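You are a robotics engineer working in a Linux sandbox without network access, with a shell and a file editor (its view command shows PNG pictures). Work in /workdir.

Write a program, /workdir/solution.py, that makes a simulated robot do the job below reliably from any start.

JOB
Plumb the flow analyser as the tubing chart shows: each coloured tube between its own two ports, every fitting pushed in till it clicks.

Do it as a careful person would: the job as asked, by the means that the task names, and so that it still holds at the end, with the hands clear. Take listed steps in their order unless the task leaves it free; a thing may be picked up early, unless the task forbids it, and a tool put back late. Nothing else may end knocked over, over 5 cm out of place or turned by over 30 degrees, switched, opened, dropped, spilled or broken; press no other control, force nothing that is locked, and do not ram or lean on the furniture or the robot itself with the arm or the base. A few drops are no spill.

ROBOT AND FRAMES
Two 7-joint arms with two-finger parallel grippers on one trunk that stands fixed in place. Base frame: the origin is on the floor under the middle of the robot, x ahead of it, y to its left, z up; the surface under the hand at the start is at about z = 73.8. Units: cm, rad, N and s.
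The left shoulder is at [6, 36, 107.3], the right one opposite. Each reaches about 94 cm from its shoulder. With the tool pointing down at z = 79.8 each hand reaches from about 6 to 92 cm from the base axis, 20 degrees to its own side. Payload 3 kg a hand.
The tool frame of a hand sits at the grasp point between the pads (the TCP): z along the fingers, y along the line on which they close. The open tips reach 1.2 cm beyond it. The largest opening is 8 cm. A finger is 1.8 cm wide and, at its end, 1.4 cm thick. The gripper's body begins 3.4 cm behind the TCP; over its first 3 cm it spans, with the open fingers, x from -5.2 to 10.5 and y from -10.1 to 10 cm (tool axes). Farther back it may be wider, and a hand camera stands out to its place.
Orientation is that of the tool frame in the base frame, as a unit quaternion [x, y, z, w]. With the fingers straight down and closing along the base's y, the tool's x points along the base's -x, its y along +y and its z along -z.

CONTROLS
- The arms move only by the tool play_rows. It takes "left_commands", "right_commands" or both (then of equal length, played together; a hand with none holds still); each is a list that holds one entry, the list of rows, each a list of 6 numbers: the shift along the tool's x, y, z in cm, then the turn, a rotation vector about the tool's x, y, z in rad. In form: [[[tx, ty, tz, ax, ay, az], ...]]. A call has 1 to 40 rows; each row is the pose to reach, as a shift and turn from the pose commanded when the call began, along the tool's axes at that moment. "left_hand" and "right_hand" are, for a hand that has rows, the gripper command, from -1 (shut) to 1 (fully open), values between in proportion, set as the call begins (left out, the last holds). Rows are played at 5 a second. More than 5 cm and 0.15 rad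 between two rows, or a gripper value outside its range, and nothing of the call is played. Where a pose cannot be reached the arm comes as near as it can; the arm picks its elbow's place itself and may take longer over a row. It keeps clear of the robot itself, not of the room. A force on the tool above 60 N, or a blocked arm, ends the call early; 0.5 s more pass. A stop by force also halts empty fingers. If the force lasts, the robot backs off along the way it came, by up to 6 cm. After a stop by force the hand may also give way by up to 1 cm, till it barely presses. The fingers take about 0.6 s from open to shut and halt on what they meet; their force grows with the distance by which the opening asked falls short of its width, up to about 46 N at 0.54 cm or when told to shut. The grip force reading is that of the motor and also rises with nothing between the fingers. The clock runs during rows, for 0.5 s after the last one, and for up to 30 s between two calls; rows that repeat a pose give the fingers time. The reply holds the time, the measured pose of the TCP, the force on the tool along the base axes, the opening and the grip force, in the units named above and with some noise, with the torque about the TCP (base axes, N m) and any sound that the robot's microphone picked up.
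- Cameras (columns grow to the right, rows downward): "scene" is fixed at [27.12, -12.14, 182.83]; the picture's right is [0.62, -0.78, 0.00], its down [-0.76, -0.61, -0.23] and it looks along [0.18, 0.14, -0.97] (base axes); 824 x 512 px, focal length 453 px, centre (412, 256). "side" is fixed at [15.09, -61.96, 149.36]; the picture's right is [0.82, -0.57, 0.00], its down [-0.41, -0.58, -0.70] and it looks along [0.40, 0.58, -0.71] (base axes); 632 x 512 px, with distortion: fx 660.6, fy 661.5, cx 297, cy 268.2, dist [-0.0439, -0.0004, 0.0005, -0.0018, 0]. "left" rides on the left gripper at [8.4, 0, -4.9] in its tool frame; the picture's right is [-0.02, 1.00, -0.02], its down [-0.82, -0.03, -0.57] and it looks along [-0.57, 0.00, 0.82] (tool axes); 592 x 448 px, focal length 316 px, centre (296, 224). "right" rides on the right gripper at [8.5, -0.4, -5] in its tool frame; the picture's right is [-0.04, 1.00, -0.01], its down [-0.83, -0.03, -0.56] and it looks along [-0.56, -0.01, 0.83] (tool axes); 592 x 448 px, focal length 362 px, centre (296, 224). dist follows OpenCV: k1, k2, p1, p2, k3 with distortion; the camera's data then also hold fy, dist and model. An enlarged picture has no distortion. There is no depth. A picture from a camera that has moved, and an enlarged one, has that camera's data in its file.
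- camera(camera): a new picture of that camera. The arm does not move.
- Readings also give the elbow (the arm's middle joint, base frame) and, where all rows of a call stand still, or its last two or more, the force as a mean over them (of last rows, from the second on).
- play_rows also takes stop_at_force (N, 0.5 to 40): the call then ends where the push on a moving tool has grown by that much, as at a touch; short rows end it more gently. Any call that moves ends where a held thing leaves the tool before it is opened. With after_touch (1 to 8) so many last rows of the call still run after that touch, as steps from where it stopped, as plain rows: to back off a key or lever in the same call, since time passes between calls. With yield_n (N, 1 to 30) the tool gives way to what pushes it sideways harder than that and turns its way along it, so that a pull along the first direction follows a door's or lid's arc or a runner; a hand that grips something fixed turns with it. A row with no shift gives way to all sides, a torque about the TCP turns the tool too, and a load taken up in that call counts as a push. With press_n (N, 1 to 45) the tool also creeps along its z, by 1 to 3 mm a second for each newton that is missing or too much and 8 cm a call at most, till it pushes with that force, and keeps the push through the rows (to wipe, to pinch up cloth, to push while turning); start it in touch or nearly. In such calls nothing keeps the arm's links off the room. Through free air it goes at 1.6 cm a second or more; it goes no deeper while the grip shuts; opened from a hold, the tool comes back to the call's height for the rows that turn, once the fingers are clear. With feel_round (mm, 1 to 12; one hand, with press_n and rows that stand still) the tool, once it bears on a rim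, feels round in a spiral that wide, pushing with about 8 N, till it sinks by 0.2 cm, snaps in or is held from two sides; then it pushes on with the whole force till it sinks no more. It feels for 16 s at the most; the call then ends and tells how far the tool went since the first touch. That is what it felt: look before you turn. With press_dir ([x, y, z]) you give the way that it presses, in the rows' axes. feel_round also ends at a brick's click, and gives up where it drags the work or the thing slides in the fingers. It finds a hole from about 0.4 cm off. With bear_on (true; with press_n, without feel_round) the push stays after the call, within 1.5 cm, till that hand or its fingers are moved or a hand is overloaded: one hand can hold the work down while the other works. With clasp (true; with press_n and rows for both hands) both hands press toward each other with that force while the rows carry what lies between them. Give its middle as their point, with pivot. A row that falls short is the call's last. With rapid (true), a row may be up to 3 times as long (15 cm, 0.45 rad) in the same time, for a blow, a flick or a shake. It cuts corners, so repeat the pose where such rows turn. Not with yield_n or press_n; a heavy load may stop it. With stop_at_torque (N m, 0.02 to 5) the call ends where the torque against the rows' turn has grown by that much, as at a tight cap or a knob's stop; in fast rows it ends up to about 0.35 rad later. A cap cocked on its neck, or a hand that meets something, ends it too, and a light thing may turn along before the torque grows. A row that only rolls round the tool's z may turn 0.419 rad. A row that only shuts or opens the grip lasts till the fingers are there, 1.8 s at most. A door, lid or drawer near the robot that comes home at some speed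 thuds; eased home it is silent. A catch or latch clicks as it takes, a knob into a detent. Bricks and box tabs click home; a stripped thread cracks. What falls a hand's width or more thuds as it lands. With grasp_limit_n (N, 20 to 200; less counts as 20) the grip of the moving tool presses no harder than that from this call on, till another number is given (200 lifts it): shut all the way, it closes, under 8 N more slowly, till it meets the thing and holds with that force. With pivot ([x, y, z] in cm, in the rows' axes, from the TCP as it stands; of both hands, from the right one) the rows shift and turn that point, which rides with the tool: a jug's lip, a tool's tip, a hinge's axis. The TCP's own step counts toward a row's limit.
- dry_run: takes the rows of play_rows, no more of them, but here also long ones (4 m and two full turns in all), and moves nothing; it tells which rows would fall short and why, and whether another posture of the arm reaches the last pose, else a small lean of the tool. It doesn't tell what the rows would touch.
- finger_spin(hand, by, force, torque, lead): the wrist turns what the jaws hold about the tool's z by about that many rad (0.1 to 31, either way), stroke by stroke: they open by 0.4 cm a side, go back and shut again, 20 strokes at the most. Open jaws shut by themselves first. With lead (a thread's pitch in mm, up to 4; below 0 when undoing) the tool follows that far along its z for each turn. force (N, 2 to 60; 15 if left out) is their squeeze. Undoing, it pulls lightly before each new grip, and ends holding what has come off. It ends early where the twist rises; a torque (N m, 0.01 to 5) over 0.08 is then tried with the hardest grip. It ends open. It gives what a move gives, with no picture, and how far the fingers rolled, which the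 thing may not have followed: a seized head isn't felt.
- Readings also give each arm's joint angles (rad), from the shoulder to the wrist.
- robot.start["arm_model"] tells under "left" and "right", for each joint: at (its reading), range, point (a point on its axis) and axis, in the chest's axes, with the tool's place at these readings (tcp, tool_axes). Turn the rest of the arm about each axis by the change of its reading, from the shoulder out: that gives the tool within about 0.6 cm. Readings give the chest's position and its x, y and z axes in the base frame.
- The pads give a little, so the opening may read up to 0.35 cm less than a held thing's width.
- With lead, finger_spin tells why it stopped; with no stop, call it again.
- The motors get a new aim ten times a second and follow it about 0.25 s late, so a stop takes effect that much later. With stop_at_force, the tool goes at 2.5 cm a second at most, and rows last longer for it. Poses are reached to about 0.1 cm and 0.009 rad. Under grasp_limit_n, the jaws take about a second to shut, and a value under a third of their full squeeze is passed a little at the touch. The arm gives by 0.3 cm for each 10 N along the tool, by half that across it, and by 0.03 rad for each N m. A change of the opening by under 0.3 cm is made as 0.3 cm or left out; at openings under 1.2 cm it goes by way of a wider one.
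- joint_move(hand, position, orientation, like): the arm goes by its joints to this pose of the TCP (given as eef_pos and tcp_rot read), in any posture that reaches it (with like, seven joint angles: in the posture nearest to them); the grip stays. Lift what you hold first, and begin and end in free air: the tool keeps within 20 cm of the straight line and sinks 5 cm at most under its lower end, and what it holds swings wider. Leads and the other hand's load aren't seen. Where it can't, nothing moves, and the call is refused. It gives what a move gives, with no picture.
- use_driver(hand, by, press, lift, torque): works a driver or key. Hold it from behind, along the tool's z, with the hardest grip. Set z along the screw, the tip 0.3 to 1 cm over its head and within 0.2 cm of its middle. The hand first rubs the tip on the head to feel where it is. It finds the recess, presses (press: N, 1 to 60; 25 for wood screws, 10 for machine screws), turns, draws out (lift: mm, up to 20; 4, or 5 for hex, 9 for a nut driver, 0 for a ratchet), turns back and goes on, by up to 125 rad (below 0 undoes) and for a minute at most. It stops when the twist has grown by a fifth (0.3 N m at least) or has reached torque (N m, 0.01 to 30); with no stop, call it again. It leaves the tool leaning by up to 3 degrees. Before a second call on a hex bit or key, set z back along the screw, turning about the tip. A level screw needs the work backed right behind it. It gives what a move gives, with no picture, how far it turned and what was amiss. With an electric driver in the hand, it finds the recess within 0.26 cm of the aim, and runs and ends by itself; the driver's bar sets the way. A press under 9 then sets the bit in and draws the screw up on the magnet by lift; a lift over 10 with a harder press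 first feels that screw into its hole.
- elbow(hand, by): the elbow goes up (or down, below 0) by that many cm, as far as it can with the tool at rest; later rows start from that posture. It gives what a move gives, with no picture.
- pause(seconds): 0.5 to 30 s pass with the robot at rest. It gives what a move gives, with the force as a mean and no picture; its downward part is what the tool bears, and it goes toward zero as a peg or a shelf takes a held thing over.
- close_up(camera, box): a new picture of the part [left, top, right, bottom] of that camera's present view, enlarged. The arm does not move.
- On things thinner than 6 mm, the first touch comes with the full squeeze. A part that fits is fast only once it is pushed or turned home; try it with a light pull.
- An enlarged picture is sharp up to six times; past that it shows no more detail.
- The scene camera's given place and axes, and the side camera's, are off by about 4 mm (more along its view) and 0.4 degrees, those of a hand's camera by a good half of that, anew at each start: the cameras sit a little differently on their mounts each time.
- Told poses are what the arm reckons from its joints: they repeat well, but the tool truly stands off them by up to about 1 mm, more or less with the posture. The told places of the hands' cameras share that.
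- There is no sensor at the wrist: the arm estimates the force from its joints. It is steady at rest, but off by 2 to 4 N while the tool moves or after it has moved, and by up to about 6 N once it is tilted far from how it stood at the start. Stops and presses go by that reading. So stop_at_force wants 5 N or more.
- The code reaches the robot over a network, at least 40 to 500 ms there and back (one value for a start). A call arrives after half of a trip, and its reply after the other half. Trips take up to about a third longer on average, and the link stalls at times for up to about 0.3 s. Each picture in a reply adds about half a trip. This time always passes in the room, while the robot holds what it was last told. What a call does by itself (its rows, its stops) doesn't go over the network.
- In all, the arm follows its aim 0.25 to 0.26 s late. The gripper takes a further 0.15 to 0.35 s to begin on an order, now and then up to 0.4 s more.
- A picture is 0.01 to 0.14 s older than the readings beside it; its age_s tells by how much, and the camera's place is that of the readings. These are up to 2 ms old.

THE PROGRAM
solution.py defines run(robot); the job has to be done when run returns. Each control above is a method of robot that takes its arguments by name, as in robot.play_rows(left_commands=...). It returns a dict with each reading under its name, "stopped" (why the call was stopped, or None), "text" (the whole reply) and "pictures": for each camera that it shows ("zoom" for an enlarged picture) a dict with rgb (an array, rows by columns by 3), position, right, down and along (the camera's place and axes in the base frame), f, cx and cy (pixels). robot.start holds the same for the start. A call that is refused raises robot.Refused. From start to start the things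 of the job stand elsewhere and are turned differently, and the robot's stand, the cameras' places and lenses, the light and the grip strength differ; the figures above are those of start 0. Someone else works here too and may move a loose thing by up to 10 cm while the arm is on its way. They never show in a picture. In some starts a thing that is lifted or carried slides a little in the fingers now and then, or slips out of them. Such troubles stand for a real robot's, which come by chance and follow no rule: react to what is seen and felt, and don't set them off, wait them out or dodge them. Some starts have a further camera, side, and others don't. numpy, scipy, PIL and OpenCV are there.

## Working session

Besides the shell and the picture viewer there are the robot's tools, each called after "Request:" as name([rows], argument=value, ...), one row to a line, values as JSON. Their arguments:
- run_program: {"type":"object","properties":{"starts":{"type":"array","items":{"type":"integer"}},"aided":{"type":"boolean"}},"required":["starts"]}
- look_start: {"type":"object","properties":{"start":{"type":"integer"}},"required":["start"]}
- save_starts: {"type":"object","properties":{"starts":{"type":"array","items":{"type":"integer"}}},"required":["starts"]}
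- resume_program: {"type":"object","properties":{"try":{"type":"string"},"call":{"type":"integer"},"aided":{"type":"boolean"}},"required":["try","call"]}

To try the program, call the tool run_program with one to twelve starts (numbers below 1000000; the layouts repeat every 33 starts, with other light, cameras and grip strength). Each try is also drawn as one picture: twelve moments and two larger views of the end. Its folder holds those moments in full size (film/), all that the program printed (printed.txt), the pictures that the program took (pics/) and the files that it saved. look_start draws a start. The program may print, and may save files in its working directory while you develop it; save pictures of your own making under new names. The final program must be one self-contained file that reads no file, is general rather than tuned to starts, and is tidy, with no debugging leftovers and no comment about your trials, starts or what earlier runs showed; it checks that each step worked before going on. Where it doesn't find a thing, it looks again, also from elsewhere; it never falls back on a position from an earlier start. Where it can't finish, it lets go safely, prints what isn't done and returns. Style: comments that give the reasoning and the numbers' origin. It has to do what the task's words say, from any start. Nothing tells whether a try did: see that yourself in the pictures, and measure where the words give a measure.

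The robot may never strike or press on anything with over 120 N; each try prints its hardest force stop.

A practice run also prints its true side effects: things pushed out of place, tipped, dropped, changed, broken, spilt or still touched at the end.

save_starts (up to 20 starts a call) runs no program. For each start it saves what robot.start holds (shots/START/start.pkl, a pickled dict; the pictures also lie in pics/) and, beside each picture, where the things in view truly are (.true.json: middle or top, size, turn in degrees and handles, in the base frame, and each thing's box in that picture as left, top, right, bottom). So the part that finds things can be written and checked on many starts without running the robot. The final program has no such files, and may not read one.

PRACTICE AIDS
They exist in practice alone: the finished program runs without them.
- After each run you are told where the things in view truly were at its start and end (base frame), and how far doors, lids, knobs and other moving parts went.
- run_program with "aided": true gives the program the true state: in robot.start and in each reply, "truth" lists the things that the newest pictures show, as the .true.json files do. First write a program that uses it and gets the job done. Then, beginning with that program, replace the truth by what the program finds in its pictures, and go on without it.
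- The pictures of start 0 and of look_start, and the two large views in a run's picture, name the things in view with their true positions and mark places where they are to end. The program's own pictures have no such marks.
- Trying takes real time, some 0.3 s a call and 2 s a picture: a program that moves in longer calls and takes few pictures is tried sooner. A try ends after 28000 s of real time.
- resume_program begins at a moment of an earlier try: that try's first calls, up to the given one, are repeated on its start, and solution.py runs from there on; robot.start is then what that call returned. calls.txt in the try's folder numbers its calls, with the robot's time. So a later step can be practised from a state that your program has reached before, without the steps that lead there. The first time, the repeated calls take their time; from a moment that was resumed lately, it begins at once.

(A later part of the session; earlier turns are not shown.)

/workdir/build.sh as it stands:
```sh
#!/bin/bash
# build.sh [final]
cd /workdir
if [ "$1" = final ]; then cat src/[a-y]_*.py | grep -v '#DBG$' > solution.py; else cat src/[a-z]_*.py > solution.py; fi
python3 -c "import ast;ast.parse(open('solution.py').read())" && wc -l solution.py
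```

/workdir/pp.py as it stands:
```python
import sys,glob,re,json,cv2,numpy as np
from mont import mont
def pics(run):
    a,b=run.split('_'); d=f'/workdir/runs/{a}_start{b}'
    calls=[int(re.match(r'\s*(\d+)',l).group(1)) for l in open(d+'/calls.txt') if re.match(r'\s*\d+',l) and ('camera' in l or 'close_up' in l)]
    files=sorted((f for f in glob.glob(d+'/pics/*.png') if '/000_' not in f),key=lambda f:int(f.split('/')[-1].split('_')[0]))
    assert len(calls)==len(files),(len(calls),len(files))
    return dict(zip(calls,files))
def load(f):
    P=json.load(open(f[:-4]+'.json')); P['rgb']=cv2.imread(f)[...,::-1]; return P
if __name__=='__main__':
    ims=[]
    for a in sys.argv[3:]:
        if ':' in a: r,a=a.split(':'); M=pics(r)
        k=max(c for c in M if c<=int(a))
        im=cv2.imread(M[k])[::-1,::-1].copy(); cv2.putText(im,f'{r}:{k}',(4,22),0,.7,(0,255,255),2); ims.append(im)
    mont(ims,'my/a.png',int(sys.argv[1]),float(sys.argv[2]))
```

```bash
cd /workdir && python3 t14.py 2>&1 | cut -c1-110
```

```text
017_35 n 50 50 min 3 rms 0.26 off 0.2 fix 1.1 rbybryggpp
017_37 n 51 51 min 3 rms 0.21 off 0.2 fix 0.9 rbybryggpp
017_38 n 50 50 min 3 rms 0.41 off 0.3 fix 1.4 rbybryggpp
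017_39 n 52 52 min 3 rms 0.22 off 0.2 fix 1.0 rbybryggpp
017_40 n 55 55 min 3 rms 0.22 off 0.3 fix 0.9 rbybryggpp
017_41 n 54 54 min 3 rms 0.30 off 0.4 fix 1.1 rbybryggpp
017_42 n 50 50 min 3 rms 0.15 off 0.2 fix 0.5 rbybryggpp
017_43 n 50 50 min 3 rms 0.42 off 0.3 fix 2.3 rbybryggpp
017_44 n 50 50 min 3 rms 0.21 off 0.2 fix 0.6 rbybryggpp
017_45 n 49 49 min 3 rms 0.23 off 0.2 fix 0.9 rbybryggpp
017_46 n 53 53 min 3 rms 0.22 off 0.3 fix 1.0 rbybryggpp
017_48 n 52 52 min 3 rms 0.33 off 0.5 fix 1.5 rbybryggpp
021_33 n 51 51 min 3 rms 0.34 off 0.4 fix 1.0 rbybryggpp
021_34 n 53 53 min 3 rms 0.27 off 0.3 fix 1.1 rbybryggpp
021_36 n 55 55 min 3 rms 0.26 off 0.2 fix 0.6 rbybryggpp
021_47 n 53 53 min 3 rms 0.19 off 0.3 fix 0.9 rbybryggpp
021_49 n 49 49 min 3 rms 0.30 off 0.4 fix 1.9 rbybryggpp
021_50 n 52 52 min 3 rms 0.24 off 0.2 fix 1.1 rbybryggpp
021_51 n 49 49 min 3 rms 0.26 off 0.2 fix 1.1 rbybryggpp
021_52 n 51 51 min 2 rms 0.22 off 0.2 fix 1.1 rbybryggpp
025_101 n 57 57 min 3 rms 0.17 off 0.2 fix 0.7 rbybryggpp
025_114 n 50 50 min 3 rms 0.21 off 0.2 fix 1.1 rbybryggpp
025_34 n 51 51 min 3 rms 0.29 off 0.3 fix 1.2 rbybryggpp
025_69 n 48 48 min 3 rms 0.23 off 0.2 fix 0.7 rbybryggpp
025_70 the ten ports weren't found
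025_72 n 52 52 min 4 rms 0.24 off 0.3 fix 1.1 None
025_73 n 52 52 min 3 rms 0.28 off 0.2 fix 1.0 rbybryggpp
025_74 n 53 53 min 3 rms 0.24 off 0.3 fix 1.5 rbybryggpp
025_75 the ten ports weren't found
025_77 n 52 52 min 3 rms 0.25 off 0.2 fix 0.9 rbybryggpp
025_80 n 48 48 min 3 rms 0.20 off 0.2 fix 0.8 rbybryggpp
025_82 n 53 53 min 3 rms 0.27 off 0.6 fix 1.3 rbybryggpp
030_102 n 53 53 min 3 rms 0.24 off 0.2 fix 1.8 rbybryggpp
030_105 n 46 46 min 3 rms 0.25 off 0.4 fix 1.2 rbybryggpp
030_110 n 51 51 min 3 rms 0.25 off 0.3 fix 1.3 rbybryggpp
030_66 n 50 50 min 3 rms 0.23 off 0.1 fix 1.2 rbybryggpp
030_67 n 56 56 min 4 rms 0.27 off 0.3 fix 1.1 rbybryggpp
030_71 n 54 54 min 3 rms 0.29 off 0.3 fix 1.4 rbybryggpp
030_76 n 50 50 min 3 rms 0.31 off 0.6 fix 1.7 rbybryggpp
030_78 n 52 52 min 3 rms 0.22 off 0.3 fix 1.0 rbybryggpp
030_79 n 58 58 min 4 rms 0.31 off 0.3 fix 1.5 rbybryggpp
030_83 n 48 48 min 3 rms 0.31 off 0.3 fix 1.1 rbybryggpp
030_84 n 56 56 min 3 rms 0.31 off 0.6 fix 1.8 rbybryggpp
030_85 n 51 51 min 4 rms 0.24 off 0.2 fix 1.3 rbybryggpp
031_20 n 55 55 min 4 rms 0.21 off 0.2 fix 1.1 rbybryggpp
031_21 n 52 52 min 3 rms 0.22 off 0.3 fix 1.0 rbybryggpp
031_22 n 51 51 min 3 rms 0.29 off 0.3 fix 1.2 rbybryggpp
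031_23 n 54 54 min 3 rms 0.21 off 0.2 fix 1.1 rbybryggpp
031_24 n 55 55 min 3 rms 0.30 off 0.2 fix 1.1 rbybryggpp
031_25 n 52 52 min 3 rms 0.29 off 0.2 fix 1.1 rbybryggpp
031_26 n 49 49 min 3 rms 0.28 off 0.2 fix 1.2 rbybryggpp
031_27 n 51 51 min 3 rms 0.45 off 0.3 fix 1.6 None
031_28 n 49 49 min 3 rms 0.37 off 0.4 fix 1.8 rbybryggpp
031_29 n 54 54 min 2 rms 0.22 off 0.2 fix 0.9 rbybryggpp
031_30 n 52 52 min 3 rms 0.27 off 0.2 fix 0.9 rbybryggpp
031_31 n 46 46 min 3 rms 0.26 off 0.3 fix 1.2 rbybryggpp
[0.58, 0.54, 0.75, 0.63, 0.59, 0.58]
[[ 0.8 -0.4  0.2 -0.8 -0.1  0.2]
 [-0.3  0.1  0.8 -0.4 -0.6  0.9]]
```

```bash
cd /workdir && cat runs/031_start25/printed.txt; ls runs/031_start25; head -5 runs/031_start25/calls.txt | cut -c1-300; grep -n -i -E 'stop' runs/031_start25/calls.txt | grep -v 'stop_at_force' | cut -c1-300 | head; wc -l runs/031_start25/calls.txt; sed -n 115,290p src/e_job.py
```

```text
yellow tube: the right arm stopped short
All ten fittings are home.
calls.txt
film
film.png
pics
printed.txt
solution.py
1 1.8 s play_rows
2 3.0 s pause
3 3.1 s camera
4 4.9 s play_rows
5 6.0 s pause
465 runs/031_start25/calls.txt
        """The cost of a grasp in this pose: by the arm's reach, the modules and the tubes."""
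        if hand.strain(*pose) > 1:
            return 3 * BLOCKED
        if not self.fits(*pose):
            return BLOCKED
        return layout.hindrance(fitting, *pose[:2], HUES, self.fixed())

    def easiest_grasp(self, layout, fitting, hand, lying=None):
        """The cost and the pose of the best way to take a fitting, as it lies or would lie.

        Where room is short, the hand can lean more or less, grip farther back, or come a little
        askew, which the closing fingers put right.
        """
        options = []
        for askew, tilt, back in product((0, 8, -8, 16, -16), (0, 4, -8), (0, 0.4)):
            turned = (lying or fitting).changed(yaw=askew * DEG)
            place = turned.grasp(back)
            pose = (place, hand.facing(place, turned.yaw),
                    min(LEAN + turned.pitch + tilt * DEG, MOST_LEAN))
            effort = abs(askew) / 7 + abs(tilt) / 8 + 3 * back
            options.append((effort + self.hindrance(layout, fitting, hand, pose), pose))
            if options[0][0] <= CROWDED:
                break
        return min(options, key=lambda option: option[0])

    def covered(self, fitting, colour):
        """The cost of taking a fitting once the tube of this colour is plugged.

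        That tube's arch is about half an ellipse, 34 cm long, between its two cones.
        """
        left, right = self.panel.sides[self.ports_of(colour)]
        half, turn = (left - right) / 2, np.linspace(0, np.pi, 40)
        depth = np.sqrt(max(2 * (34 / np.pi) ** 2 - half ** 2, 0))
        arch = np.column_stack([2 * HEX_HALF + CONE + depth * np.sin(turn),
                                right + half * (1 + np.cos(turn))])
        body, tail = cKDTree(arch).query(
            [self.panel.local(fitting.point(along))[:2] for along in (0, -5)])[0]
        return max(np.interp(body, (2, 4.5, 12), (BLOCKED, CROWDED, CLEAR)),
                   np.interp(tail, (2.5, 5), (BLOCKED / 2, CLEAR)))

    def next_colour(self, layout, colours):
        """The first tube of the order in which the tubes get least in each other's way."""
        # What a fitting costs by itself, and by each other tube while that is loose, or plugged.
        alone = {fitting: min(self.easiest_grasp(Layout(self.panel), fitting, hand)[0]
                              for hand in self.hands) + 2 * self.failures_at(fitting.middle)
                 for fitting in layout.fittings}
        costs = {(fitting, other): (layout.hindrance(fitting, fitting.grasp(), fitting.yaw, [other])
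                                    + layout.lies_on(other, fitting), self.covered(fitting, other))
                 for fitting in layout.fittings for other in HUES if other != fitting.colour}

        def total(order):
            cost = 0
            for turn, colour in enumerate(order):
                ends = [alone[fitting] + sum(costs[fitting, other][other not in order[turn:]]
                                             for other in HUES if other != colour)
                        for fitting in layout.ends(colour)]
                # One end is enough. Wide arches are shallow, so they had better lie lowest.
                cost += min(ends, default=BLOCKED * (turn == 0)) + 0.2 * sum(ends)
                cost += 0.1 * turn * np.ptp(self.panel.sides[self.ports_of(colour)])
            return cost

        dbg("order", *(lambda o: ([c[0] for c in o], total(o)))(min(permutations(colours), key=total)))  #DBG
        return min(permutations(colours), key=total)[0]

    def choose(self, layout):
        """The end of the tube to take, its port, and the hand for it.

        The left end goes to the left port, so that the tube keeps the bend it has.
        """
        options = []
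        for fitting, hand in product(layout.ends(self.colour), self.hands):
            port = self.open_ports(self.colour)[-1 if layout.bight(fitting) > 0 else 0]
            cost, pose = self.easiest_grasp(layout, fitting, hand)
            to_plug = hand.strain(self.panel.ports[port], self.panel.yaw, LEAN)
            cost += 3 * max(hand.strain(*pose), to_plug) + 7 * (to_plug > 1)
            cost += 4 * self.failures_at(fitting.middle) + 3 * (fitting.match < 0.7)
            cost += sum(layout.lies_on(other, fitting) for other in set(HUES) - {self.colour})
            options.append((cost, fitting, port, hand))
        dbg("options", np.array([option[0] for option in options]))  #DBG
        return min(options, key=lambda option: option[0])[1:]

    def spot_beside(self, layout, side, way):
        """Where the tube's free end is to lie once its other end is at this side: far enough out
        for the hand to fit before the modules, and near enough to leave the tube slack."""
        return layout.clear_spot(self.colour, (13, 21), (side + 7 * way, side + 19 * way),
                                 self.failed_at)

    def resting_pose(self, layout, side, taken=()):
        """The hand's pose to lay a fitting on a clear place near this side; or, if the other end
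        is plugged, where the tube lets it rest."""
        spot = layout.clear_spot(self.colour, (10, 18), (side - 7, side + 7),
                                 [*self.failed_at, *taken])
        yaw = 0
        for port in self.plugged.intersection(self.ports_of(self.colour)):
            spot = self.spot_beside(layout, self.panel.sides[port], self.way(port))
            yaw = self.way(port) * 40 * DEG
        return spot + (finger_drop(LEAN) + 0.2) * UP, self.panel.yaw + yaw, LEAN

    # -- taking and putting down

    def lower(self, place):
        """Go down to the place, or till the fingers rest lightly on something: gives the lack."""
        hand, rest = self.hand, self.hand.read("force")[2]
        with suppress(Trouble):
            if hand.place[2] > place[2] + 1.5:
                hand.move(place + 1.5 * UP, stop_at_force=SNAG)
            hand.move(place, pace=0.2, stop_at_force=SNAG)
        if hand.read("force")[2] - rest > 4:
            hand.move([*hand.place[:2], hand.read("eef_pos")[2] + 0.03])
        return hand.read("eef_pos")[2] - place[2]

    def locate(self, top, fitting):
        """Fix a fitting's pose with a second, slanting view. It may lie on other tubes, and is
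        then nearer to the first view's eye, and smaller, than it seemed."""
        views, sight, best = [top, self.hand.view()], top.eye - fitting.middle, None
        for height in (0, 0.8, 1.6, 2.4, 3.2, 4):
            guess = fitting.changed(sight * height / sight[2], scale=-height / sight[2])
            found = fit_fitting(views, guess, [0.5, 0.5, 0.5, 0.2, 0.2, 0.3, 0.04],
                                [guess, guess.changed((0, 0, 0.4), roll=0.4)])
            best = found if best is None or found.match > best.match else best
            if best.match > 0.75:
                break
        dbg_fit("two", best)  #DBG
        if best.match < 0.5:
            raise Trouble("the fitting isn't where it was seen")
        return best

    def take_fitting(self, layout, top, fitting):
        """Grip a fitting that was seen in the view top, after a last look from just above it."""
        hand = self.hand
        _, (place, yaw, lean) = self.easiest_grasp(layout, fitting, hand)
        hand.travel(place + 6 * UP, yaw, lean, opening=OPEN)
        lying = self.locate(top, fitting)
        cost, (place, yaw, lean) = self.easiest_grasp(layout, fitting, hand, lying)
        if cost >= BLOCKED:
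            raise Trouble("there is no room to take the fitting")
        # Beside another tube the pads stay above that, so as not to pinch it too.
        crowded = layout.hindrance(fitting, place, yaw, HUES) == CROWDED
        place[2] = max(place[2], self.panel.bench + finger_drop(lean) + TUBE * crowded)
        hand.move(place + 4 * UP, yaw, lean, stop_at_force=SNAG)
        short = self.lower(place)
        if short > 0.45:
            raise Trouble("the fingers came down on something")
        self.refuge = (hand.place, yaw, lean)
        if abs(wrap(yaw - lying.yaw)) > 4 * DEG:
            # Pads that hit it askew can wedge it against the bench, so square it up gently first.
            hand.grip(hand.grip(0, grasp_limit_n=GENTLE) + 0.5, grasp_limit_n=FIRM)
        width = hand.grip(0) / lying.scale
        dbg("grasp", width, "short", short, "cost", cost, "lean", lean / DEG, "askew", wrap(yaw - lying.yaw) / DEG, hand.read("force"), hand.read("grip_force"), hand.read("joint angles"))  #DBG
        # The pads give, so the opening reads 1.3 across the flats and 1.5 across the corners.
        if not 1.2 < width < 1.62:
            raise Trouble("the fingers didn't close on the fitting alone")
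        hand.note_hold(lying.changed(yaw=yaw - lying.yaw))

    def shift_clear(self, layout, fitting):
        """Shift a fitting that can't be taken where it lies, by its tube or by any grip on it.

        The shift is the least that frees it, since a tube that is folded back keeps the bend.
        """
        hand, panel, grasps = self.hand, self.panel, []
        body = (fitting.middle - AXIS_HEIGHT * UP, fitting.yaw)
        for behind, (point, toward) in enumerate([body] + layout.trace(fitting)[1:]):
            for askew, lean in product((0, 15, -15, 30, -30), (0, LEAN)):
                pose = (point + finger_drop(lean) * UP,
                        panel.yaw + wrap(2 * (toward - panel.yaw)) / 2 + askew * DEG, lean)
                hindrance = self.hindrance(layout, fitting, hand, pose)
                if hindrance < BLOCKED:
                    grasps.append((behind + abs(askew) / 8 + lean + 6 * hindrance
                                   + 3 * self.failures_at(point), pose))
        if not grasps:
            raise Trouble("there is no room to take the fitting or its tube")
        cost, (place, yaw, lean) = min(grasps, key=lambda grasp: grasp[0])

        def promise(shift):
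            # It won't follow exactly, so the places round the aim count too.
            costs = [self.easiest_grasp(layout, fitting, hand, fitting.changed(shift + off))[0]
```

```bash
cd /workdir && ./build.sh final && awk 'length>100' solution.py; grep -i -E 'dbg|chaos|truth' solution.py; python3 -m pyflakes solution.py 2>&1 | head; cp solution.py my/final_032.py
```

```text
1379 solution.py
python3.13: No module named pyflakes
```

Request:
run_program(starts=[32,53,54,55,56,57,58,59,60,61,62,63])

```text
start 32: the program ran to its end; ended at 904 s after 489 calls; force stops 0; side effects: none; picture: runs/032_start32/film.png
truly, at the start (base frame, cm): red analyser tube middle [50.4, 14.9, 74.7]; red tube fitting middle [60.7, 19.5, 75.1], turned -88.0 degrees; red tube fitting middle [61.0, 11.1, 75.1], turned -88.0 degrees; blue analyser tube middle [49.8, -14.4, 74.7]; blue tube fitting middle [61.0, -14.1, 75.1], turned -110.0 degrees; blue tube fitting middle [58.1, -22.0, 75.1], turned -110.0 degrees; yellow analyser tube middle [42.6, 23.2, 74.7]; yellow tube fitting middle [50.4, 31.4, 75.1], turned -66.0 degrees; yellow tube fitting middle [53.8, 23.7, 75.1], turned -66.0 degrees; green analyser tube middle [54.9, -31.4, 74.7]; green tube fitting middle [65.9, -29.3, 75.1], turned -101.0 degrees; green tube fitting middle [64.2, -37.6, 75.1], turned -101.0 degrees; purple analyser tube middle [48.0, 0.1, 74.7]; purple tube fitting middle [55.1, 8.8, 75.1], turned -61.0 degrees; purple tube fitting middle [59.2, 1.5, 75.1], turned -61.0 degrees
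truly, at the end (base frame, cm): red analyser tube middle [59.0, 14.1, 76.6]; red tube fitting middle [65.6, 27.1, 78.9], turned -83.0 degrees; red tube fitting middle [68.2, 2.9, 79.1], turned -81.0 degrees; blue analyser tube middle [57.3, 13.8, 76.6]; blue tube fitting middle [66.1, 22.2, 79.0], turned -83.0 degrees; blue tube fitting middle [67.7, 7.4, 79.0], turned -83.0 degrees; yellow analyser tube middle [58.5, 6.9, 76.6]; yellow tube fitting middle [66.7, 17.3, 79.0], turned -83.0 degrees; yellow tube fitting middle [68.7, -1.7, 78.9], turned -84.0 degrees; green analyser tube middle [59.9, -12.4, 76.7]; green tube fitting middle [69.3, -6.8, 79.0], turned -84.0 degrees; green tube fitting middle [70.3, -16.9, 79.0], turned -84.0 degrees; purple analyser tube middle [61.6, -28.8, 76.7]; purple tube fitting middle [70.9, -22.2, 79.0], turned -84.0 degrees; purple tube fitting middle [72.1, -33.5, 79.0], turned -84.0 degrees; amber link tube middle [51.7, 76.3, 77.0], turned -84.0 degrees
All ten fittings are home.

start 53: the program ran to its end; ended at 918 s after 463 calls; force stops 0; side effects: none; picture: runs/032_start53/film.png
truly, at the start (base frame, cm): red analyser tube middle [63.3, 4.8, 75.0]; red tube fitting middle [72.7, 11.0, 75.4], turned -79.0 degrees; red tube fitting middle [74.4, 2.8, 75.4], turned -79.0 degrees; blue analyser tube middle [58.8, -36.4, 75.0]; blue tube fitting middle [65.2, -27.1, 75.4], turned -56.0 degrees; blue tube fitting middle [69.9, -34.1, 75.4], turned -56.0 degrees; yellow analyser tube middle [55.5, 18.1, 75.0]; yellow tube fitting middle [66.5, 20.3, 75.4], turned -100.0 degrees; yellow tube fitting middle [65.0, 12.1, 75.4], turned -100.0 degrees; green analyser tube middle [46.5, -30.1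, 74.9]; green tube fitting middle [57.2, -26.3, 75.4], turned -92.0 degrees; green tube fitting middle [56.9, -34.7, 75.4], turned -92.0 degrees; purple analyser tube middle [56.0, -6.5, 75.0]; purple tube fitting middle [67.0, -3.8, 75.4], turned -98.0 degrees; purple tube fitting middle [65.8, -12.1, 75.4], turned -98.0 degrees
truly, at the end (base frame, cm): red analyser tube middle [71.7, 8.1, 76.9]; red tube fitting middle [80.6, 19.6, 79.4], turned -94.0 degrees; red tube fitting middle [78.7, -4.8, 79.4], turned -95.0 degrees; blue analyser tube middle [69.9, 8.3, 77.1]; blue tube fitting middle [80.2, 14.4, 79.4], turned -94.0 degrees; blue tube fitting middle [79.0, -0.1, 79.4], turned -95.0 degrees; yellow analyser tube middle [69.8, 0.7, 76.9]; yellow tube fitting middle [79.8, 9.3, 79.4], turned -94.0 degrees; yellow tube fitting middle [78.3, -9.5, 79.4], turned -95.0 degrees; green analyser tube middle [67.5, -18.8, 77.1]; green tube fitting middle [77.8, -14.9, 79.5], turned -95.0 degrees; green tube fitting middle [77.1, -24.6, 79.4], turned -94.0 degrees; purple analyser tube middle [66.2, -35.1, 77.1]; purple tube fitting middle [76.6, -30.2, 79.5], turned -94.0 degrees; purple tube fitting middle [75.7, -41.4, 79.4], turned -95.0 degrees
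All ten fittings are home.

start 54: the program ran to its end; ended at 973 s after 461 calls; force stops 0; side effects: none; picture: runs/032_start54/film.png
truly, at the start (base frame, cm): red analyser tube middle [55.7, 23.9, 74.2]; red tube fitting middle [65.3, 29.8, 74.6], turned -81.0 degrees; red tube fitting middle [66.6, 21.5, 74.6], turned -81.0 degrees; blue analyser tube middle [56.7, -9.2, 74.2]; blue tube fitting middle [65.6, -2.4, 74.6], turned -75.0 degrees; blue tube fitting middle [67.9, -10.5, 74.6], turned -75.0 degrees; yellow analyser tube middle [62.8, 38.3, 74.2]; yellow tube fitting middle [73.9, 40.0, 74.6], turned -103.0 degrees; yellow tube fitting middle [72.0, 31.8, 74.6], turned -103.0 degrees; green analyser tube middle [59.1, -29.7, 74.2]; green tube fitting middle [64.9, -20.1, 74.6], turned -53.0 degrees; green tube fitting middle [69.9, -26.8, 74.6], turned -53.0 degrees; purple analyser tube middle [62.7, -2.7, 74.3]; purple tube fitting middle [73.0, 1.9, 74.6], turned -89.0 degrees; purple tube fitting middle [73.2, -6.5, 74.6], turned -89.0 degrees
truly, at the end (base frame, cm): red analyser tube middle [69.7, 27.9, 76.1]; red tube fitting middle [77.4, 40.2, 78.5], turned -87.0 degrees; red tube fitting middle [78.2, 15.9, 78.5], turned -89.0 degrees; blue analyser tube middle [68.1, 27.6, 76.2]; blue tube fitting middle [77.6, 35.2, 78.5], turned -88.0 degrees; blue tube fitting middle [78.0, 20.5, 78.5], turned -88.0 degrees; yellow analyser tube middle [68.9, 20.5, 76.1]; yellow tube fitting middle [77.7, 30.3, 78.5], turned -88.0 degrees; yellow tube fitting middle [78.4, 11.3, 78.5], turned -89.0 degrees; green analyser tube middle [68.7, 0.6, 76.1]; green tube fitting middle [78.5, 6.1, 78.5], turned -88.0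 degrees; green tube fitting middle [78.9, -4.0, 78.5], turned -88.0 degrees; purple analyser tube middle [69.3, -15.4, 76.1]; purple tube fitting middle [79.0, -9.4, 78.5], turned -89.0 degrees; purple tube fitting middle [79.4, -20.7, 78.5], turned -88.0 degrees
All ten fittings are home.

start 55: the program ran to its end; ended at 869 s after 473 calls; force stops 0; side effects: none; picture: runs/032_start55/film.png
truly, at the start (base frame, cm): red analyser tube middle [48.6, 20.3, 74.7]; red tube fitting middle [59.1, 18.0, 75.1], turned -123.0 degrees; red tube fitting middle [56.9, 14.4, 75.1], turned -104.0 degrees; blue analyser tube middle [52.2, -17.9, 74.7]; blue tube fitting middle [59.1, -10.4, 75.1], turned -55.0 degrees; blue tube fitting middle [63.9, -17.2, 75.1], turned -55.0 degrees; yellow analyser tube middle [54.4, 29.5, 74.7]; yellow tube fitting middle [62.9, 36.8, 75.1], turned -73.0 degrees; yellow tube fitting middle [65.5, 28.8, 75.1], turned -71.0 degrees; green analyser tube middle [41.1, -22.9, 74.7]; green tube fitting middle [52.1, -25.2, 75.1], turned -124.0 degrees; green tube fitting middle [47.4, -32.2, 75.1], turned -124.0 degrees; purple analyser tube middle [51.6, 6.7, 74.7]; purple tube fitting middle [62.5, 4.4, 75.1], turned -124.0 degrees; purple tube fitting middle [57.8, -2.6, 75.1], turned -124.0 degrees; tubing chart middle [89.9, -8.7, 90.3], turned -93.0 degrees
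truly, at the end (base frame, cm): red analyser tube middle [62.8, 21.2, 76.5]; red tube fitting middle [71.7, 32.7, 78.9], turned -94.0 degrees; red tube fitting middle [69.9, 8.4, 78.9], turned -95.0 degrees; blue analyser tube middle [61.5, 22.7, 76.8]; blue tube fitting middle [71.4, 27.8, 78.9], turned -94.0 degrees; blue tube fitting middle [70.2, 12.9, 78.9], turned -93.0 degrees; yellow analyser tube middle [61.2, 14.2, 76.6]; yellow tube fitting middle [71.0, 23.0, 78.9], turned -94.0 degrees; yellow tube fitting middle [69.6, 3.9, 78.9], turned -94.0 degrees; green analyser tube middle [58.9, -5.5, 76.7]; green tube fitting middle [69.2, -1.1, 78.9], turned -94.0 degrees; green tube fitting middle [68.4, -11.4, 78.9], turned -94.0 degrees; purple analyser tube middle [57.7, -21.7, 76.6]; purple tube fitting middle [68.0, -16.7, 78.9], turned -94.0 degrees; purple tube fitting middle [67.2, -28.0, 78.9], turned -94.0 degrees
green tube: the right arm stopped short
All ten fittings are home.

start 56: the program ran to its end; ended at 879 s after 470 calls; force stops 0; side effects: none; picture: runs/032_start56/film.png
truly, at the start (base frame, cm): red analyser tube middle [44.6, 21.0, 73.9]; red tube fitting middle [55.9, 21.8, 74.3], turned -107.0 degrees; red tube fitting middle [53.4, 13.9, 74.3], turned -109.0 degrees; blue analyser tube middle [51.8, -8.6, 73.8]; blue tube fitting middle [60.2, -1.2, 74.3], turned -69.0 degrees; blue tube fitting middle [63.2, -9.1, 74.3], turned -69.0 degrees; yellow analyser tube middle [47.1, 37.2, 73.8]; yellow tube fitting middle [58.4, 38.3, 74.3], turned -106.0 degrees; yellow tube fitting middle [56.0, 30.2, 74.3], turned -106.0 degrees; green analyser tube middle [50.5, -19.3, 73.9]; green tube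 fitting middle [56.6, -9.6, 74.3], turned -53.0 degrees; green tube fitting middle [61.5, -16.8, 74.3], turned -55.0 degrees; purple analyser tube middle [53.1, 16.6, 73.8]; purple tube fitting middle [64.2, 14.6, 74.3], turned -122.0 degrees; purple tube fitting middle [59.8, 7.5, 74.3], turned -122.0 degrees
truly, at the end (base frame, cm): red analyser tube middle [60.0, 26.3, 75.8]; red tube fitting middle [67.3, 38.9, 78.3], turned -86.0 degrees; red tube fitting middle [68.7, 14.5, 78.3], turned -87.0 degrees; blue analyser tube middle [58.3, 26.0, 75.9]; blue tube fitting middle [67.6, 33.7, 78.3], turned -86.0 degrees; blue tube fitting middle [68.4, 19.2, 78.3], turned -87.0 degrees; yellow analyser tube middle [59.2, 18.7, 75.8]; yellow tube fitting middle [67.9, 28.5, 78.3], turned -86.0 degrees; yellow tube fitting middle [69.0, 9.7, 78.3], turned -87.0 degrees; green analyser tube middle [59.6, -1.0, 75.9]; green tube fitting middle [69.4, 4.3, 78.3], turned -87.0 degrees; green tube fitting middle [69.9, -5.4, 78.4], turned -87.0 degrees; purple analyser tube middle [60.6, -17.1, 76.0]; purple tube fitting middle [70.3, -11.0, 78.4], turned -86.0 degrees; purple tube fitting middle [70.9, -22.2, 78.3], turned -86.0 degrees
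All ten fittings are home.

start 57: the program ran to its end; ended at 868 s after 470 calls; force stops 0; side effects: none; picture: runs/032_start57/film.png
truly, at the start (base frame, cm): red analyser tube middle [59.0, 11.4, 74.9]; red tube fitting middle [70.0, 13.4, 75.3], turned -102.0 degrees; red tube fitting middle [68.2, 5.1, 75.3], turned -102.0 degrees; blue analyser tube middle [55.4, -7.4, 74.9]; blue tube fitting middle [65.7, -3.1, 75.3], turned -90.0 degrees; blue tube fitting middle [65.8, -11.5, 75.3], turned -90.0 degrees; yellow analyser tube middle [60.4, 39.2, 74.9]; yellow tube fitting middle [71.2, 36.2, 75.3], turned -128.0 degrees; yellow tube fitting middle [66.0, 29.5, 75.3], turned -128.0 degrees; green analyser tube middle [48.8, -32.8, 74.9]; green tube fitting middle [55.0, -23.5, 75.3], turned -56.0 degrees; green tube fitting middle [59.7, -30.5, 75.3], turned -56.0 degrees; purple analyser tube middle [51.2, 6.1, 75.1]; purple tube fitting middle [60.7, 12.0, 75.4], turned -80.0 degrees; purple tube fitting middle [62.1, 3.7, 75.3], turned -80.0 degrees
truly, at the end (base frame, cm): red analyser tube middle [66.5, 24.1, 77.2]; red tube fitting middle [74.4, 35.9, 79.1], turned -88.0 degrees; red tube fitting middle [75.1, 11.6, 79.1], turned -89.0 degrees; blue analyser tube middle [65.1, 23.5, 77.0]; blue tube fitting middle [74.5, 31.1, 79.1], turned -89.0 degrees; blue tube fitting middle [75.0, 16.0, 79.1], turned -89.0 degrees; yellow analyser tube middle [65.8, 16.6, 76.7]; yellow tube fitting middle [74.7, 26.2, 79.1], turned -87.0 degrees; yellow tube fitting middle [75.2, 7.2, 79.1], turned -90.0 degrees; green analyser tube middle [65.6, -3.4, 76.9]; green tube fitting middle [75.3, 2.1, 79.1], turned -88.0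 degrees; green tube fitting middle [75.6, -8.3, 79.1], turned -88.0 degrees; purple analyser tube middle [66.0, -19.4, 76.8]; purple tube fitting middle [75.8, -13.5, 79.1], turned -88.0 degrees; purple tube fitting middle [76.1, -24.9, 79.1], turned -88.0 degrees
All ten fittings are home.

start 58: the program ran to its end; ended at 884 s after 465 calls; force stops 0; side effects: none; picture: runs/032_start58/film.png
truly, at the start (base frame, cm): red analyser tube middle [56.5, -0.5, 74.5]; red tube fitting middle [67.3, 2.8, 74.9], turned -95.0 degrees; red tube fitting middle [66.5, -5.6, 74.9], turned -95.0 degrees; blue analyser tube middle [50.8, -25.6, 74.5]; blue tube fitting middle [61.7, -28.3, 74.9], turned -126.0 degrees; blue tube fitting middle [56.8, -35.1, 74.9], turned -126.0 degrees; yellow analyser tube middle [46.5, 13.7, 74.5]; yellow tube fitting middle [56.3, 19.3, 74.9], turned -82.0 degrees; yellow tube fitting middle [57.4, 10.9, 74.9], turned -82.0 degrees; green analyser tube middle [48.3, -38.6, 74.5]; green tube fitting middle [59.3, -40.7, 74.9], turned -123.0 degrees; green tube fitting middle [54.7, -47.8, 74.9], turned -123.0 degrees; purple analyser tube middle [56.1, -14.9, 74.5]; purple tube fitting middle [66.6, -10.9, 74.9], turned -91.0 degrees; purple tube fitting middle [66.4, -19.3, 74.9], turned -91.0 degrees
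truly, at the end (base frame, cm): red analyser tube middle [64.9, 4.7, 76.4]; red tube fitting middle [73.7, 16.2, 78.9], turned -93.0 degrees; red tube fitting middle [72.1, -8.2, 78.8], turned -95.0 degrees; blue analyser tube middle [63.2, 4.3, 76.4]; blue tube fitting middle [73.4, 11.1, 78.8], turned -93.0 degrees; blue tube fitting middle [72.3, -3.5, 78.9], turned -94.0 degrees; yellow analyser tube middle [63.1, -2.7, 76.6]; yellow tube fitting middle [73.0, 6.1, 78.9], turned -94.0 degrees; yellow tube fitting middle [71.7, -12.8, 78.9], turned -94.0 degrees; green analyser tube middle [61.1, -22.6, 76.5]; green tube fitting middle [71.4, -18.1, 78.9], turned -94.0 degrees; green tube fitting middle [70.7, -28.0, 78.9], turned -94.0 degrees; purple analyser tube middle [60.0, -38.3, 76.6]; purple tube fitting middle [70.3, -33.5, 78.9], turned -94.0 degrees; purple tube fitting middle [69.6, -44.7, 78.9], turned -94.0 degrees
All ten fittings are home.

start 59: the program ran to its end; ended at 801 s after 455 calls; force stops 0; side effects: none; picture: runs/032_start59/film.png
truly, at the start (base frame, cm): red analyser tube middle [57.4, 19.8, 75.3]; red tube fitting middle [68.4, 17.5, 75.6], turned -124.0 degrees; red tube fitting middle [63.7, 10.5, 75.6], turned -124.0 degrees; blue analyser tube middle [49.0, -11.1, 75.2]; blue tube fitting middle [60.1, -13.0, 75.6], turned -121.0 degrees; blue tube fitting middle [55.7, -20.1, 75.6], turned -121.0 degrees; yellow analyser tube middle [55.5, 24.9, 75.2]; yellow tube fitting middle [65.4, 30.2, 75.6], turned -84.0 degrees; yellow tube fitting middle [66.3, 21.8, 75.6], turned -84.0 degrees; green analyser tube middle [58.0, -27.8, 75.2]; green tube fitting middle [67.8, -22.2, 75.6],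 turned -82.0 degrees; green tube fitting middle [68.9, -30.5, 75.6], turned -82.0 degrees; purple analyser tube middle [59.1, 8.6, 75.3]; purple tube fitting middle [70.0, 8.3, 75.6], turned -113.0 degrees; purple tube fitting middle [66.8, 0.5, 75.6], turned -113.0 degrees
truly, at the end (base frame, cm): red analyser tube middle [65.3, 15.7, 77.1]; red tube fitting middle [73.1, 28.0, 79.5], turned -88.0 degrees; red tube fitting middle [73.6, 3.6, 79.5], turned -90.0 degrees; blue analyser tube middle [63.6, 15.3, 77.2]; blue tube fitting middle [73.2, 23.0, 79.5], turned -89.0 degrees; blue tube fitting middle [73.5, 8.2, 79.5], turned -89.0 degrees; yellow analyser tube middle [64.3, 8.4, 77.1]; yellow tube fitting middle [73.3, 18.0, 79.5], turned -88.0 degrees; yellow tube fitting middle [73.7, -1.0, 79.5], turned -89.0 degrees; green analyser tube middle [63.9, -11.4, 77.2]; green tube fitting middle [73.8, -6.2, 79.5], turned -88.0 degrees; green tube fitting middle [74.0, -16.3, 79.5], turned -89.0 degrees; purple analyser tube middle [64.3, -27.5, 77.3]; purple tube fitting middle [74.1, -21.7, 79.5], turned -88.0 degrees; purple tube fitting middle [74.3, -33.0, 79.5], turned -89.0 degrees
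All ten fittings are home.

start 60: the program ran to its end; ended at 845 s after 468 calls; force stops 0; side effects: none; picture: runs/032_start60/film.png
truly, at the start (base frame, cm): red analyser tube middle [60.2, 27.7, 74.3]; red tube fitting middle [70.0, 33.4, 74.7], turned -84.0 degrees; red tube fitting middle [70.9, 25.1, 74.7], turned -84.0 degrees; blue analyser tube middle [56.9, -11.8, 74.3]; blue tube fitting middle [67.0, -7.0, 74.7], turned -87.0 degrees; blue tube fitting middle [67.5, -15.4, 74.7], turned -87.0 degrees; yellow analyser tube middle [42.6, 33.4, 74.2]; yellow tube fitting middle [52.4, 38.8, 74.7], turned -83.0 degrees; yellow tube fitting middle [53.4, 30.5, 74.7], turned -83.0 degrees; green analyser tube middle [67.8, -35.5, 74.3]; green tube fitting middle [75.4, -27.1, 74.7], turned -64.0 degrees; green tube fitting middle [79.0, -34.6, 74.7], turned -64.0 degrees; purple analyser tube middle [57.7, 17.0, 74.3]; purple tube fitting middle [68.7, 19.3, 74.7], turned -101.0 degrees; purple tube fitting middle [67.2, 11.0, 74.7], turned -101.0 degrees
truly, at the end (base frame, cm): red analyser tube middle [65.3, 25.6, 76.2]; red tube fitting middle [72.1, 38.6, 78.6], turned -83.0 degrees; red tube fitting middle [74.5, 14.4, 78.6], turned -85.0 degrees; blue analyser tube middle [63.7, 25.4, 76.3]; blue tube fitting middle [72.6, 33.7, 78.6], turned -84.0 degrees; blue tube fitting middle [74.1, 18.9, 78.6], turned -84.0 degrees; yellow analyser tube middle [64.9, 18.4, 76.2]; yellow tube fitting middle [73.1, 28.7, 78.6], turned -84.0 degrees; yellow tube fitting middle [75.0, 9.8, 78.6], turned -84.0 degrees; green analyser tube middle [66.1, -1.8, 76.4]; green tube fitting middle [75.5, 4.6, 78.6], turned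 -84.0 degrees; green tube fitting middle [76.5, -5.5, 78.6], turned -84.0 degrees; purple analyser tube middle [67.6, -17.4, 76.3]; purple tube fitting middle [77.0, -10.8, 78.6], turned -84.0 degrees; purple tube fitting middle [78.1, -22.1, 78.6], turned -84.0 degrees
All ten fittings are home.

start 61: the program ran to its end; ended at 843 s after 454 calls; force stops 0; side effects: none; picture: runs/032_start61/film.png
truly, at the start (base frame, cm): red analyser tube middle [46.8, 19.3, 74.2]; red tube fitting middle [57.9, 20.8, 74.6], turned -104.0 degrees; red tube fitting middle [55.8, 12.7, 74.6], turned -104.0 degrees; blue analyser tube middle [51.1, -20.0, 74.2]; blue tube fitting middle [59.9, -13.1, 74.6], turned -74.0 degrees; blue tube fitting middle [62.2, -21.1, 74.6], turned -74.0 degrees; yellow analyser tube middle [51.6, 40.0, 74.2]; yellow tube fitting middle [62.5, 37.2, 74.6], turned -126.0 degrees; yellow tube fitting middle [57.5, 30.5, 74.6], turned -126.0 degrees; green analyser tube middle [46.9, -36.0, 74.2]; green tube fitting middle [55.2, -28.4, 74.6], turned -70.0 degrees; green tube fitting middle [58.1, -36.3, 74.6], turned -70.0 degrees; purple analyser tube middle [45.5, 4.1, 74.2]; purple tube fitting middle [56.6, 6.0, 74.6], turned -102.0 degrees; purple tube fitting middle [54.8, -2.2, 74.6], turned -102.0 degrees
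truly, at the end (base frame, cm): red analyser tube middle [60.1, 18.9, 76.1]; red tube fitting middle [68.5, 30.7, 78.6], turned -91.0 degrees; red tube fitting middle [67.8, 6.3, 78.5], turned -92.0 degrees; blue analyser tube middle [58.4, 18.7, 76.1]; blue tube fitting middle [68.3, 25.7, 78.5], turned -92.0 degrees; blue tube fitting middle [67.9, 10.9, 78.5], turned -92.0 degrees; yellow analyser tube middle [58.6, 11.7, 76.5]; yellow tube fitting middle [68.2, 20.7, 78.5], turned -91.0 degrees; yellow tube fitting middle [67.7, 1.7, 78.5], turned -92.0 degrees; green analyser tube middle [57.4, -8.9, 76.6]; green tube fitting middle [67.5, -3.5, 78.6], turned -92.0 degrees; green tube fitting middle [67.2, -13.6, 78.5], turned -91.0 degrees; purple analyser tube middle [57.0, -24.2, 76.2]; purple tube fitting middle [67.1, -18.9, 78.5], turned -91.0 degrees; purple tube fitting middle [66.8, -30.3, 78.5], turned -91.0 degrees
All ten fittings are home.

start 62: the program ran to its end; ended at 936 s after 463 calls; force stops 0; side effects: none; picture: runs/032_start62/film.png
truly, at the start (base frame, cm): red analyser tube middle [55.6, 13.0, 73.9]; red tube fitting middle [66.3, 11.9, 74.3], turned -118.0 degrees; red tube fitting middle [64.2, 6.0, 74.3], turned -109.0 degrees; blue analyser tube middle [48.6, -8.1, 74.0]; blue tube fitting middle [58.9, -3.6, 74.3], turned -88.0 degrees; blue tube fitting middle [59.1, -12.0, 74.3], turned -89.0 degrees; yellow analyser tube middle [65.3, 19.6, 73.9]; yellow tube fitting middle [76.3, 21.4, 74.3], turned -103.0 degrees; yellow tube fitting middle [74.5, 13.2, 74.3], turned -104.0 degrees; green analyser tube middle [54.5, -23.1, 73.9]; green tube fitting middle [65.3, -20.0, 74.3], turned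 -96.0 degrees; green tube fitting middle [64.4, -28.4, 74.3], turned -96.0 degrees; purple analyser tube middle [54.3, -2.8, 73.9]; purple tube fitting middle [65.2, 0.0, 74.3], turned -98.0 degrees; purple tube fitting middle [64.1, -8.3, 74.3], turned -98.0 degrees
truly, at the end (base frame, cm): red analyser tube middle [70.7, 14.3, 75.9]; red tube fitting middle [79.5, 26.0, 78.3], turned -92.0 degrees; red tube fitting middle [78.1, 1.7, 78.3], turned -95.0 degrees; blue analyser tube middle [69.1, 14.4, 75.9]; blue tube fitting middle [79.2, 21.0, 78.3], turned -93.0 degrees; blue tube fitting middle [78.4, 6.3, 78.3], turned -94.0 degrees; yellow analyser tube middle [69.2, 7.2, 75.9]; yellow tube fitting middle [78.9, 16.0, 78.3], turned -94.0 degrees; yellow tube fitting middle [77.8, -2.9, 78.3], turned -94.0 degrees; green analyser tube middle [67.2, -12.4, 76.0]; green tube fitting middle [77.5, -8.2, 78.3], turned -93.0 degrees; green tube fitting middle [76.9, -18.2, 78.3], turned -93.0 degrees; purple analyser tube middle [66.3, -28.6, 75.9]; purple tube fitting middle [76.6, -23.6, 78.2], turned -93.0 degrees; purple tube fitting middle [75.9, -34.9, 78.3], turned -93.0 degrees
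All ten fittings are home.

start 63: the program ran to its end; ended at 835 s after 451 calls; force stops 0; side effects: none; picture: runs/032_start63/film.png
truly, at the start (base frame, cm): red analyser tube middle [46.7, 19.8, 74.6]; red tube fitting middle [57.9, 19.4, 75.0], turned -114.0 degrees; red tube fitting middle [54.5, 11.7, 75.0], turned -114.0 degrees; blue analyser tube middle [46.1, -9.3, 74.6]; blue tube fitting middle [57.3, -8.4, 75.0], turned -108.0 degrees; blue tube fitting middle [54.8, -16.4, 75.0], turned -108.0 degrees; yellow analyser tube middle [47.0, 40.5, 74.6]; yellow tube fitting middle [58.0, 38.1, 75.0], turned -124.0 degrees; yellow tube fitting middle [53.3, 31.2, 75.0], turned -124.0 degrees; green analyser tube middle [55.6, -19.4, 74.6]; green tube fitting middle [66.8, -20.3, 75.0], turned -116.0 degrees; green tube fitting middle [63.0, -27.8, 75.0], turned -116.0 degrees; purple analyser tube middle [55.8, 1.2, 74.6]; purple tube fitting middle [66.3, 5.2, 75.0], turned -91.0 degrees; purple tube fitting middle [66.2, -3.2, 75.0], turned -91.0 degrees
truly, at the end (base frame, cm): red analyser tube middle [62.7, 22.5, 76.5]; red tube fitting middle [71.0, 34.4, 78.9], turned -91.0 degrees; red tube fitting middle [70.5, 10.1, 78.9], turned -91.0 degrees; blue analyser tube middle [61.0, 22.3, 76.5]; blue tube fitting middle [70.8, 29.5, 78.9], turned -91.0 degrees; blue tube fitting middle [70.5, 14.6, 78.9], turned -92.0 degrees; yellow analyser tube middle [61.2, 15.4, 77.0]; yellow tube fitting middle [70.8, 24.5, 78.9], turned -91.0 degrees; yellow tube fitting middle [70.3, 5.5, 79.0], turned -92.0 degrees; green analyser tube middle [60.2, -4.5, 76.5]; green tube fitting middle [70.3, 0.3, 78.9], turned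 -91.0 degrees; green tube fitting middle [70.1, -9.9, 78.9], turned -91.0 degrees; purple analyser tube middle [59.9, -20.5, 76.5]; purple tube fitting middle [69.9, -15.2, 78.9], turned -91.0 degrees; purple tube fitting middle [69.7, -26.5, 78.9], turned -91.0 degrees
All ten fittings are home.
```

View /workdir/runs/032_start55/film.png

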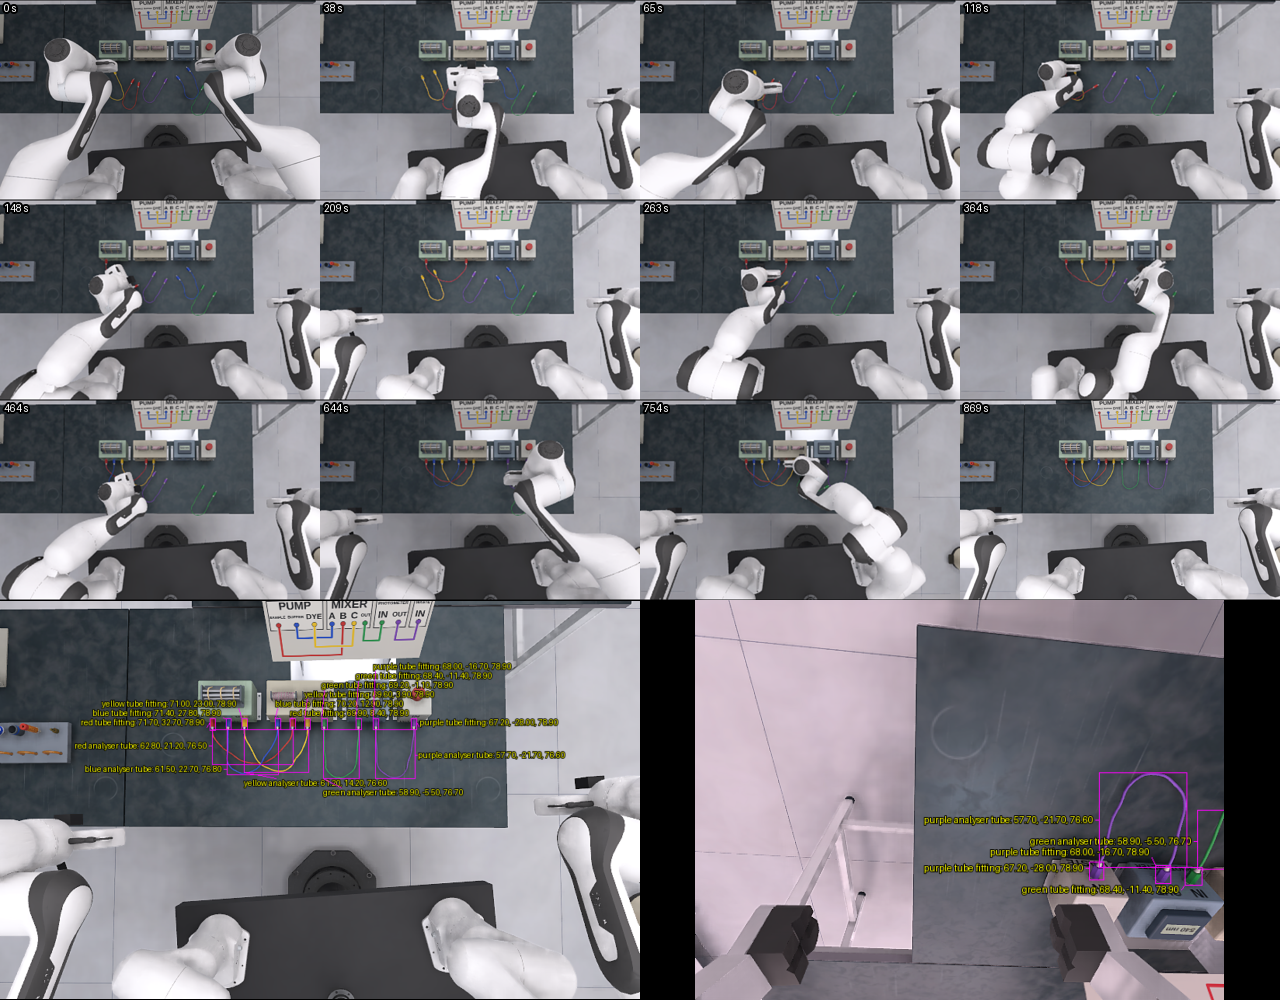

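```bash
cd /workdir; for r in 032_start55 031_start25; do echo $r; awk '{ if ($4=="camera") printf " C%s ",$1; else if ($4=="close_up") printf " Z%s ",$1; else if ($4=="play_rows") printf "."; else if ($4!="pause") printf " %s ",$4 } END {print ""}' runs/$r/calls.txt; awk 'NF>4' runs/$r/calls.txt | head; done; cat src/z_dbg.py; cat d.sh
```

```text
032_start55
. C3 . C6 .. C10 . C13 . C16 .. C20 . C23 . C26 .. C30 . C33 .. C37 .. C41 . joint_move .. C47 .......... Z59 ................. C78 . C81 .. C85 ...... Z93 ................. C112 .. C116 .. C120 .. C124 ............ Z138 ................ C156 . C159 .. C163 ...... Z171 ................ C189 .. C193 .. C197 .. C201 ........... Z214 ................ joint_move . C234 . C237 .. C241 ...... Z249 ................. C268 .. C272 . C275 .. C279 .......... Z291 ................ C309 . C312 .. C316 ...... Z324 ................. C343 .. C347 . C350 .. C354 ........ joint_move .. C367 .. C371 . C374 .. C378 .......... Z390 ................. C409 .. C413 .. C417 ...... Z425 ................. C444 . C447 . C450 . C453 . C456 . C459 .. C463 . C466 . C469 . C472 .
031_start25
. C3 . C6 .. C10 .. C14 . C17 .. C21 . C24 . C27 . C30 .. C34 .. C38 .. C42 .. C46 .......... Z58 .................. C78 . C81 .. C85 ...... Z93 ................ C111 .. C115 . C118 .. C122 ........... Z135 ................. C154 . C157 .. C161 ...... Z169 ................. C188 .. C192 . C195 .. C199 ........... Z212 ................ C230 . C233 .. C237 ...... Z245 .................. C265 .. C269 . C272 .. C276 .......... Z288 ................. C307 . C310 .. C314 ........ C324 . C327 .. C331 ...... Z339 .................. C359 .. C363 . C366 .. C370 ............ Z384 ................ C402 . C405 .. C409 ...... Z417 ................. C436 . C439 . C442 .. C446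 . C449 . C452 . C455 . C458 . C461 . C464 .


_D = dict(truth=[], f=None, calls=0)
def _fmt(x):
    if isinstance(x, np.ndarray) and x.ndim: return "[" + " ".join(f"{v:.2f}" for v in x.ravel()) + "]"
    if isinstance(x, (float, np.floating, np.ndarray)): return f"{float(x):.2f}"
    return str(x).replace("'", "").replace(", ", ",")
def dbg(*a):
    if _D["f"] is None: _D["f"] = open("dbg.txt", "w")
    _D["f"].write(f"#{_D['calls']} " + " ".join(_fmt(x) for x in a) + "\n"); _D["f"].flush()
def dbg_move(hand):
    r = hand.reply
    heard = [l for l in r["text"].split("\n") if l.startswith("heard") and l != "heard: snap"]
    if r["stopped"] or heard: dbg("MOVE", hand.side, r["stopped"], heard, hand.read("eef_pos"), hand.place, hand.read("force"), hand.read("opening"))
def dbg_view(reply):
    _D["truth"] = reply.get("truth") or []
def dbg_fit(name, f, guess=None):
    T = [t for t in _D["truth"] if t["name"].startswith(f.colour) and "fitting" in t["name"]]
    out = [name, f"m{f.match:.2f} s{f.scale:.3f} p{f.pitch / DEG:.0f} r{f.roll / DEG % 60:.0f}"]
    if guess is not None: out += ["vs guess", f.middle - guess.middle, f"y{wrap(f.yaw - guess.yaw) / DEG:.1f}"]
    if T:
        t = min(T, key=lambda t: np.linalg.norm(t["centre"] - f.middle))
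        out += ["err", f.point(.1) - t["centre"], f"y{wrap(f.yaw - (t['yaw'] + 90) * DEG) / DEG:.0f} truep{t['tilt'] - 90}"]
    dbg(*out)
def dbg_save(job):
    import pickle
    st = dict(_D["start"]); st["pictures"] = {k: {**st["pictures"][k], "rgb": np.shape(st["pictures"][k]["rgb"])} for k in ("left", "right")}; st.pop("truth", None)
    _D.setdefault("states", {})[_D["calls"]] = pickle.dumps(dict(start=st, ports=job.panel.ports, colours=job.colours, plugged=job.plugged, failed_at=job.failed_at, failures=job.failures, fixes=[h.fix for h in job.hands], yaws=[h.yaw for h in job.hands], hand=job.hands.index(job.hand)))
    pickle.dump(_D["states"], open("states.pkl", "wb"))
def _resume(robot):
    import pickle, base64
    S = pickle.loads(base64.b64decode(_STATE)); now = robot._r.start
    for P in S["start"]["pictures"].values(): P["rgb"] = np.zeros(P["rgb"], np.uint8)
    robot.start = _D["start"] = S["start"]
    hands = [Hand(robot, "left"), Hand(robot, "right")]
    for h, fix, yaw in zip(hands, S["fixes"], S["yaws"]): h.fix, h.yaw, h.reply = fix, yaw, now; h.adopt_pose()
    globals().update(survey=lambda hands: Panel(S["ports"]), read_chart=lambda hands, panel: S["colours"])
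    job = Job(hands); job.plugged, job.failed_at, job.failures, job.hand = S["plugged"], S["failed_at"], S["failures"], hands[S["hand"]]
    if "_script" in globals(): return _script(job)
    print("undone", job.finish())
    for h in hands: h.park()
class _Count:
    def __init__(s, r): s._r = r
    def __getattr__(s, k):
        v = getattr(s._r, k)
        if k in ("start", "Refused"): return v
        def call(**kw):
            _D["calls"] += 1
            return v(**kw)
        return call
_run = run
def run(robot):
    _D["start"] = robot.start
    (_resume if "_STATE" in globals() else _run)(_Count(robot))
#!/bin/bash
# d.sh run start [grep args]
r=$1; s=$2; shift 2
sed -e 's/the force on the tool changed by as much.*tool got/FORCE/' -e 's/(the readings are.*measured one//' /workdir/runs/${r}_start$s/dbg.txt | cut -c1-330 | grep -E "${@:-.}"
```

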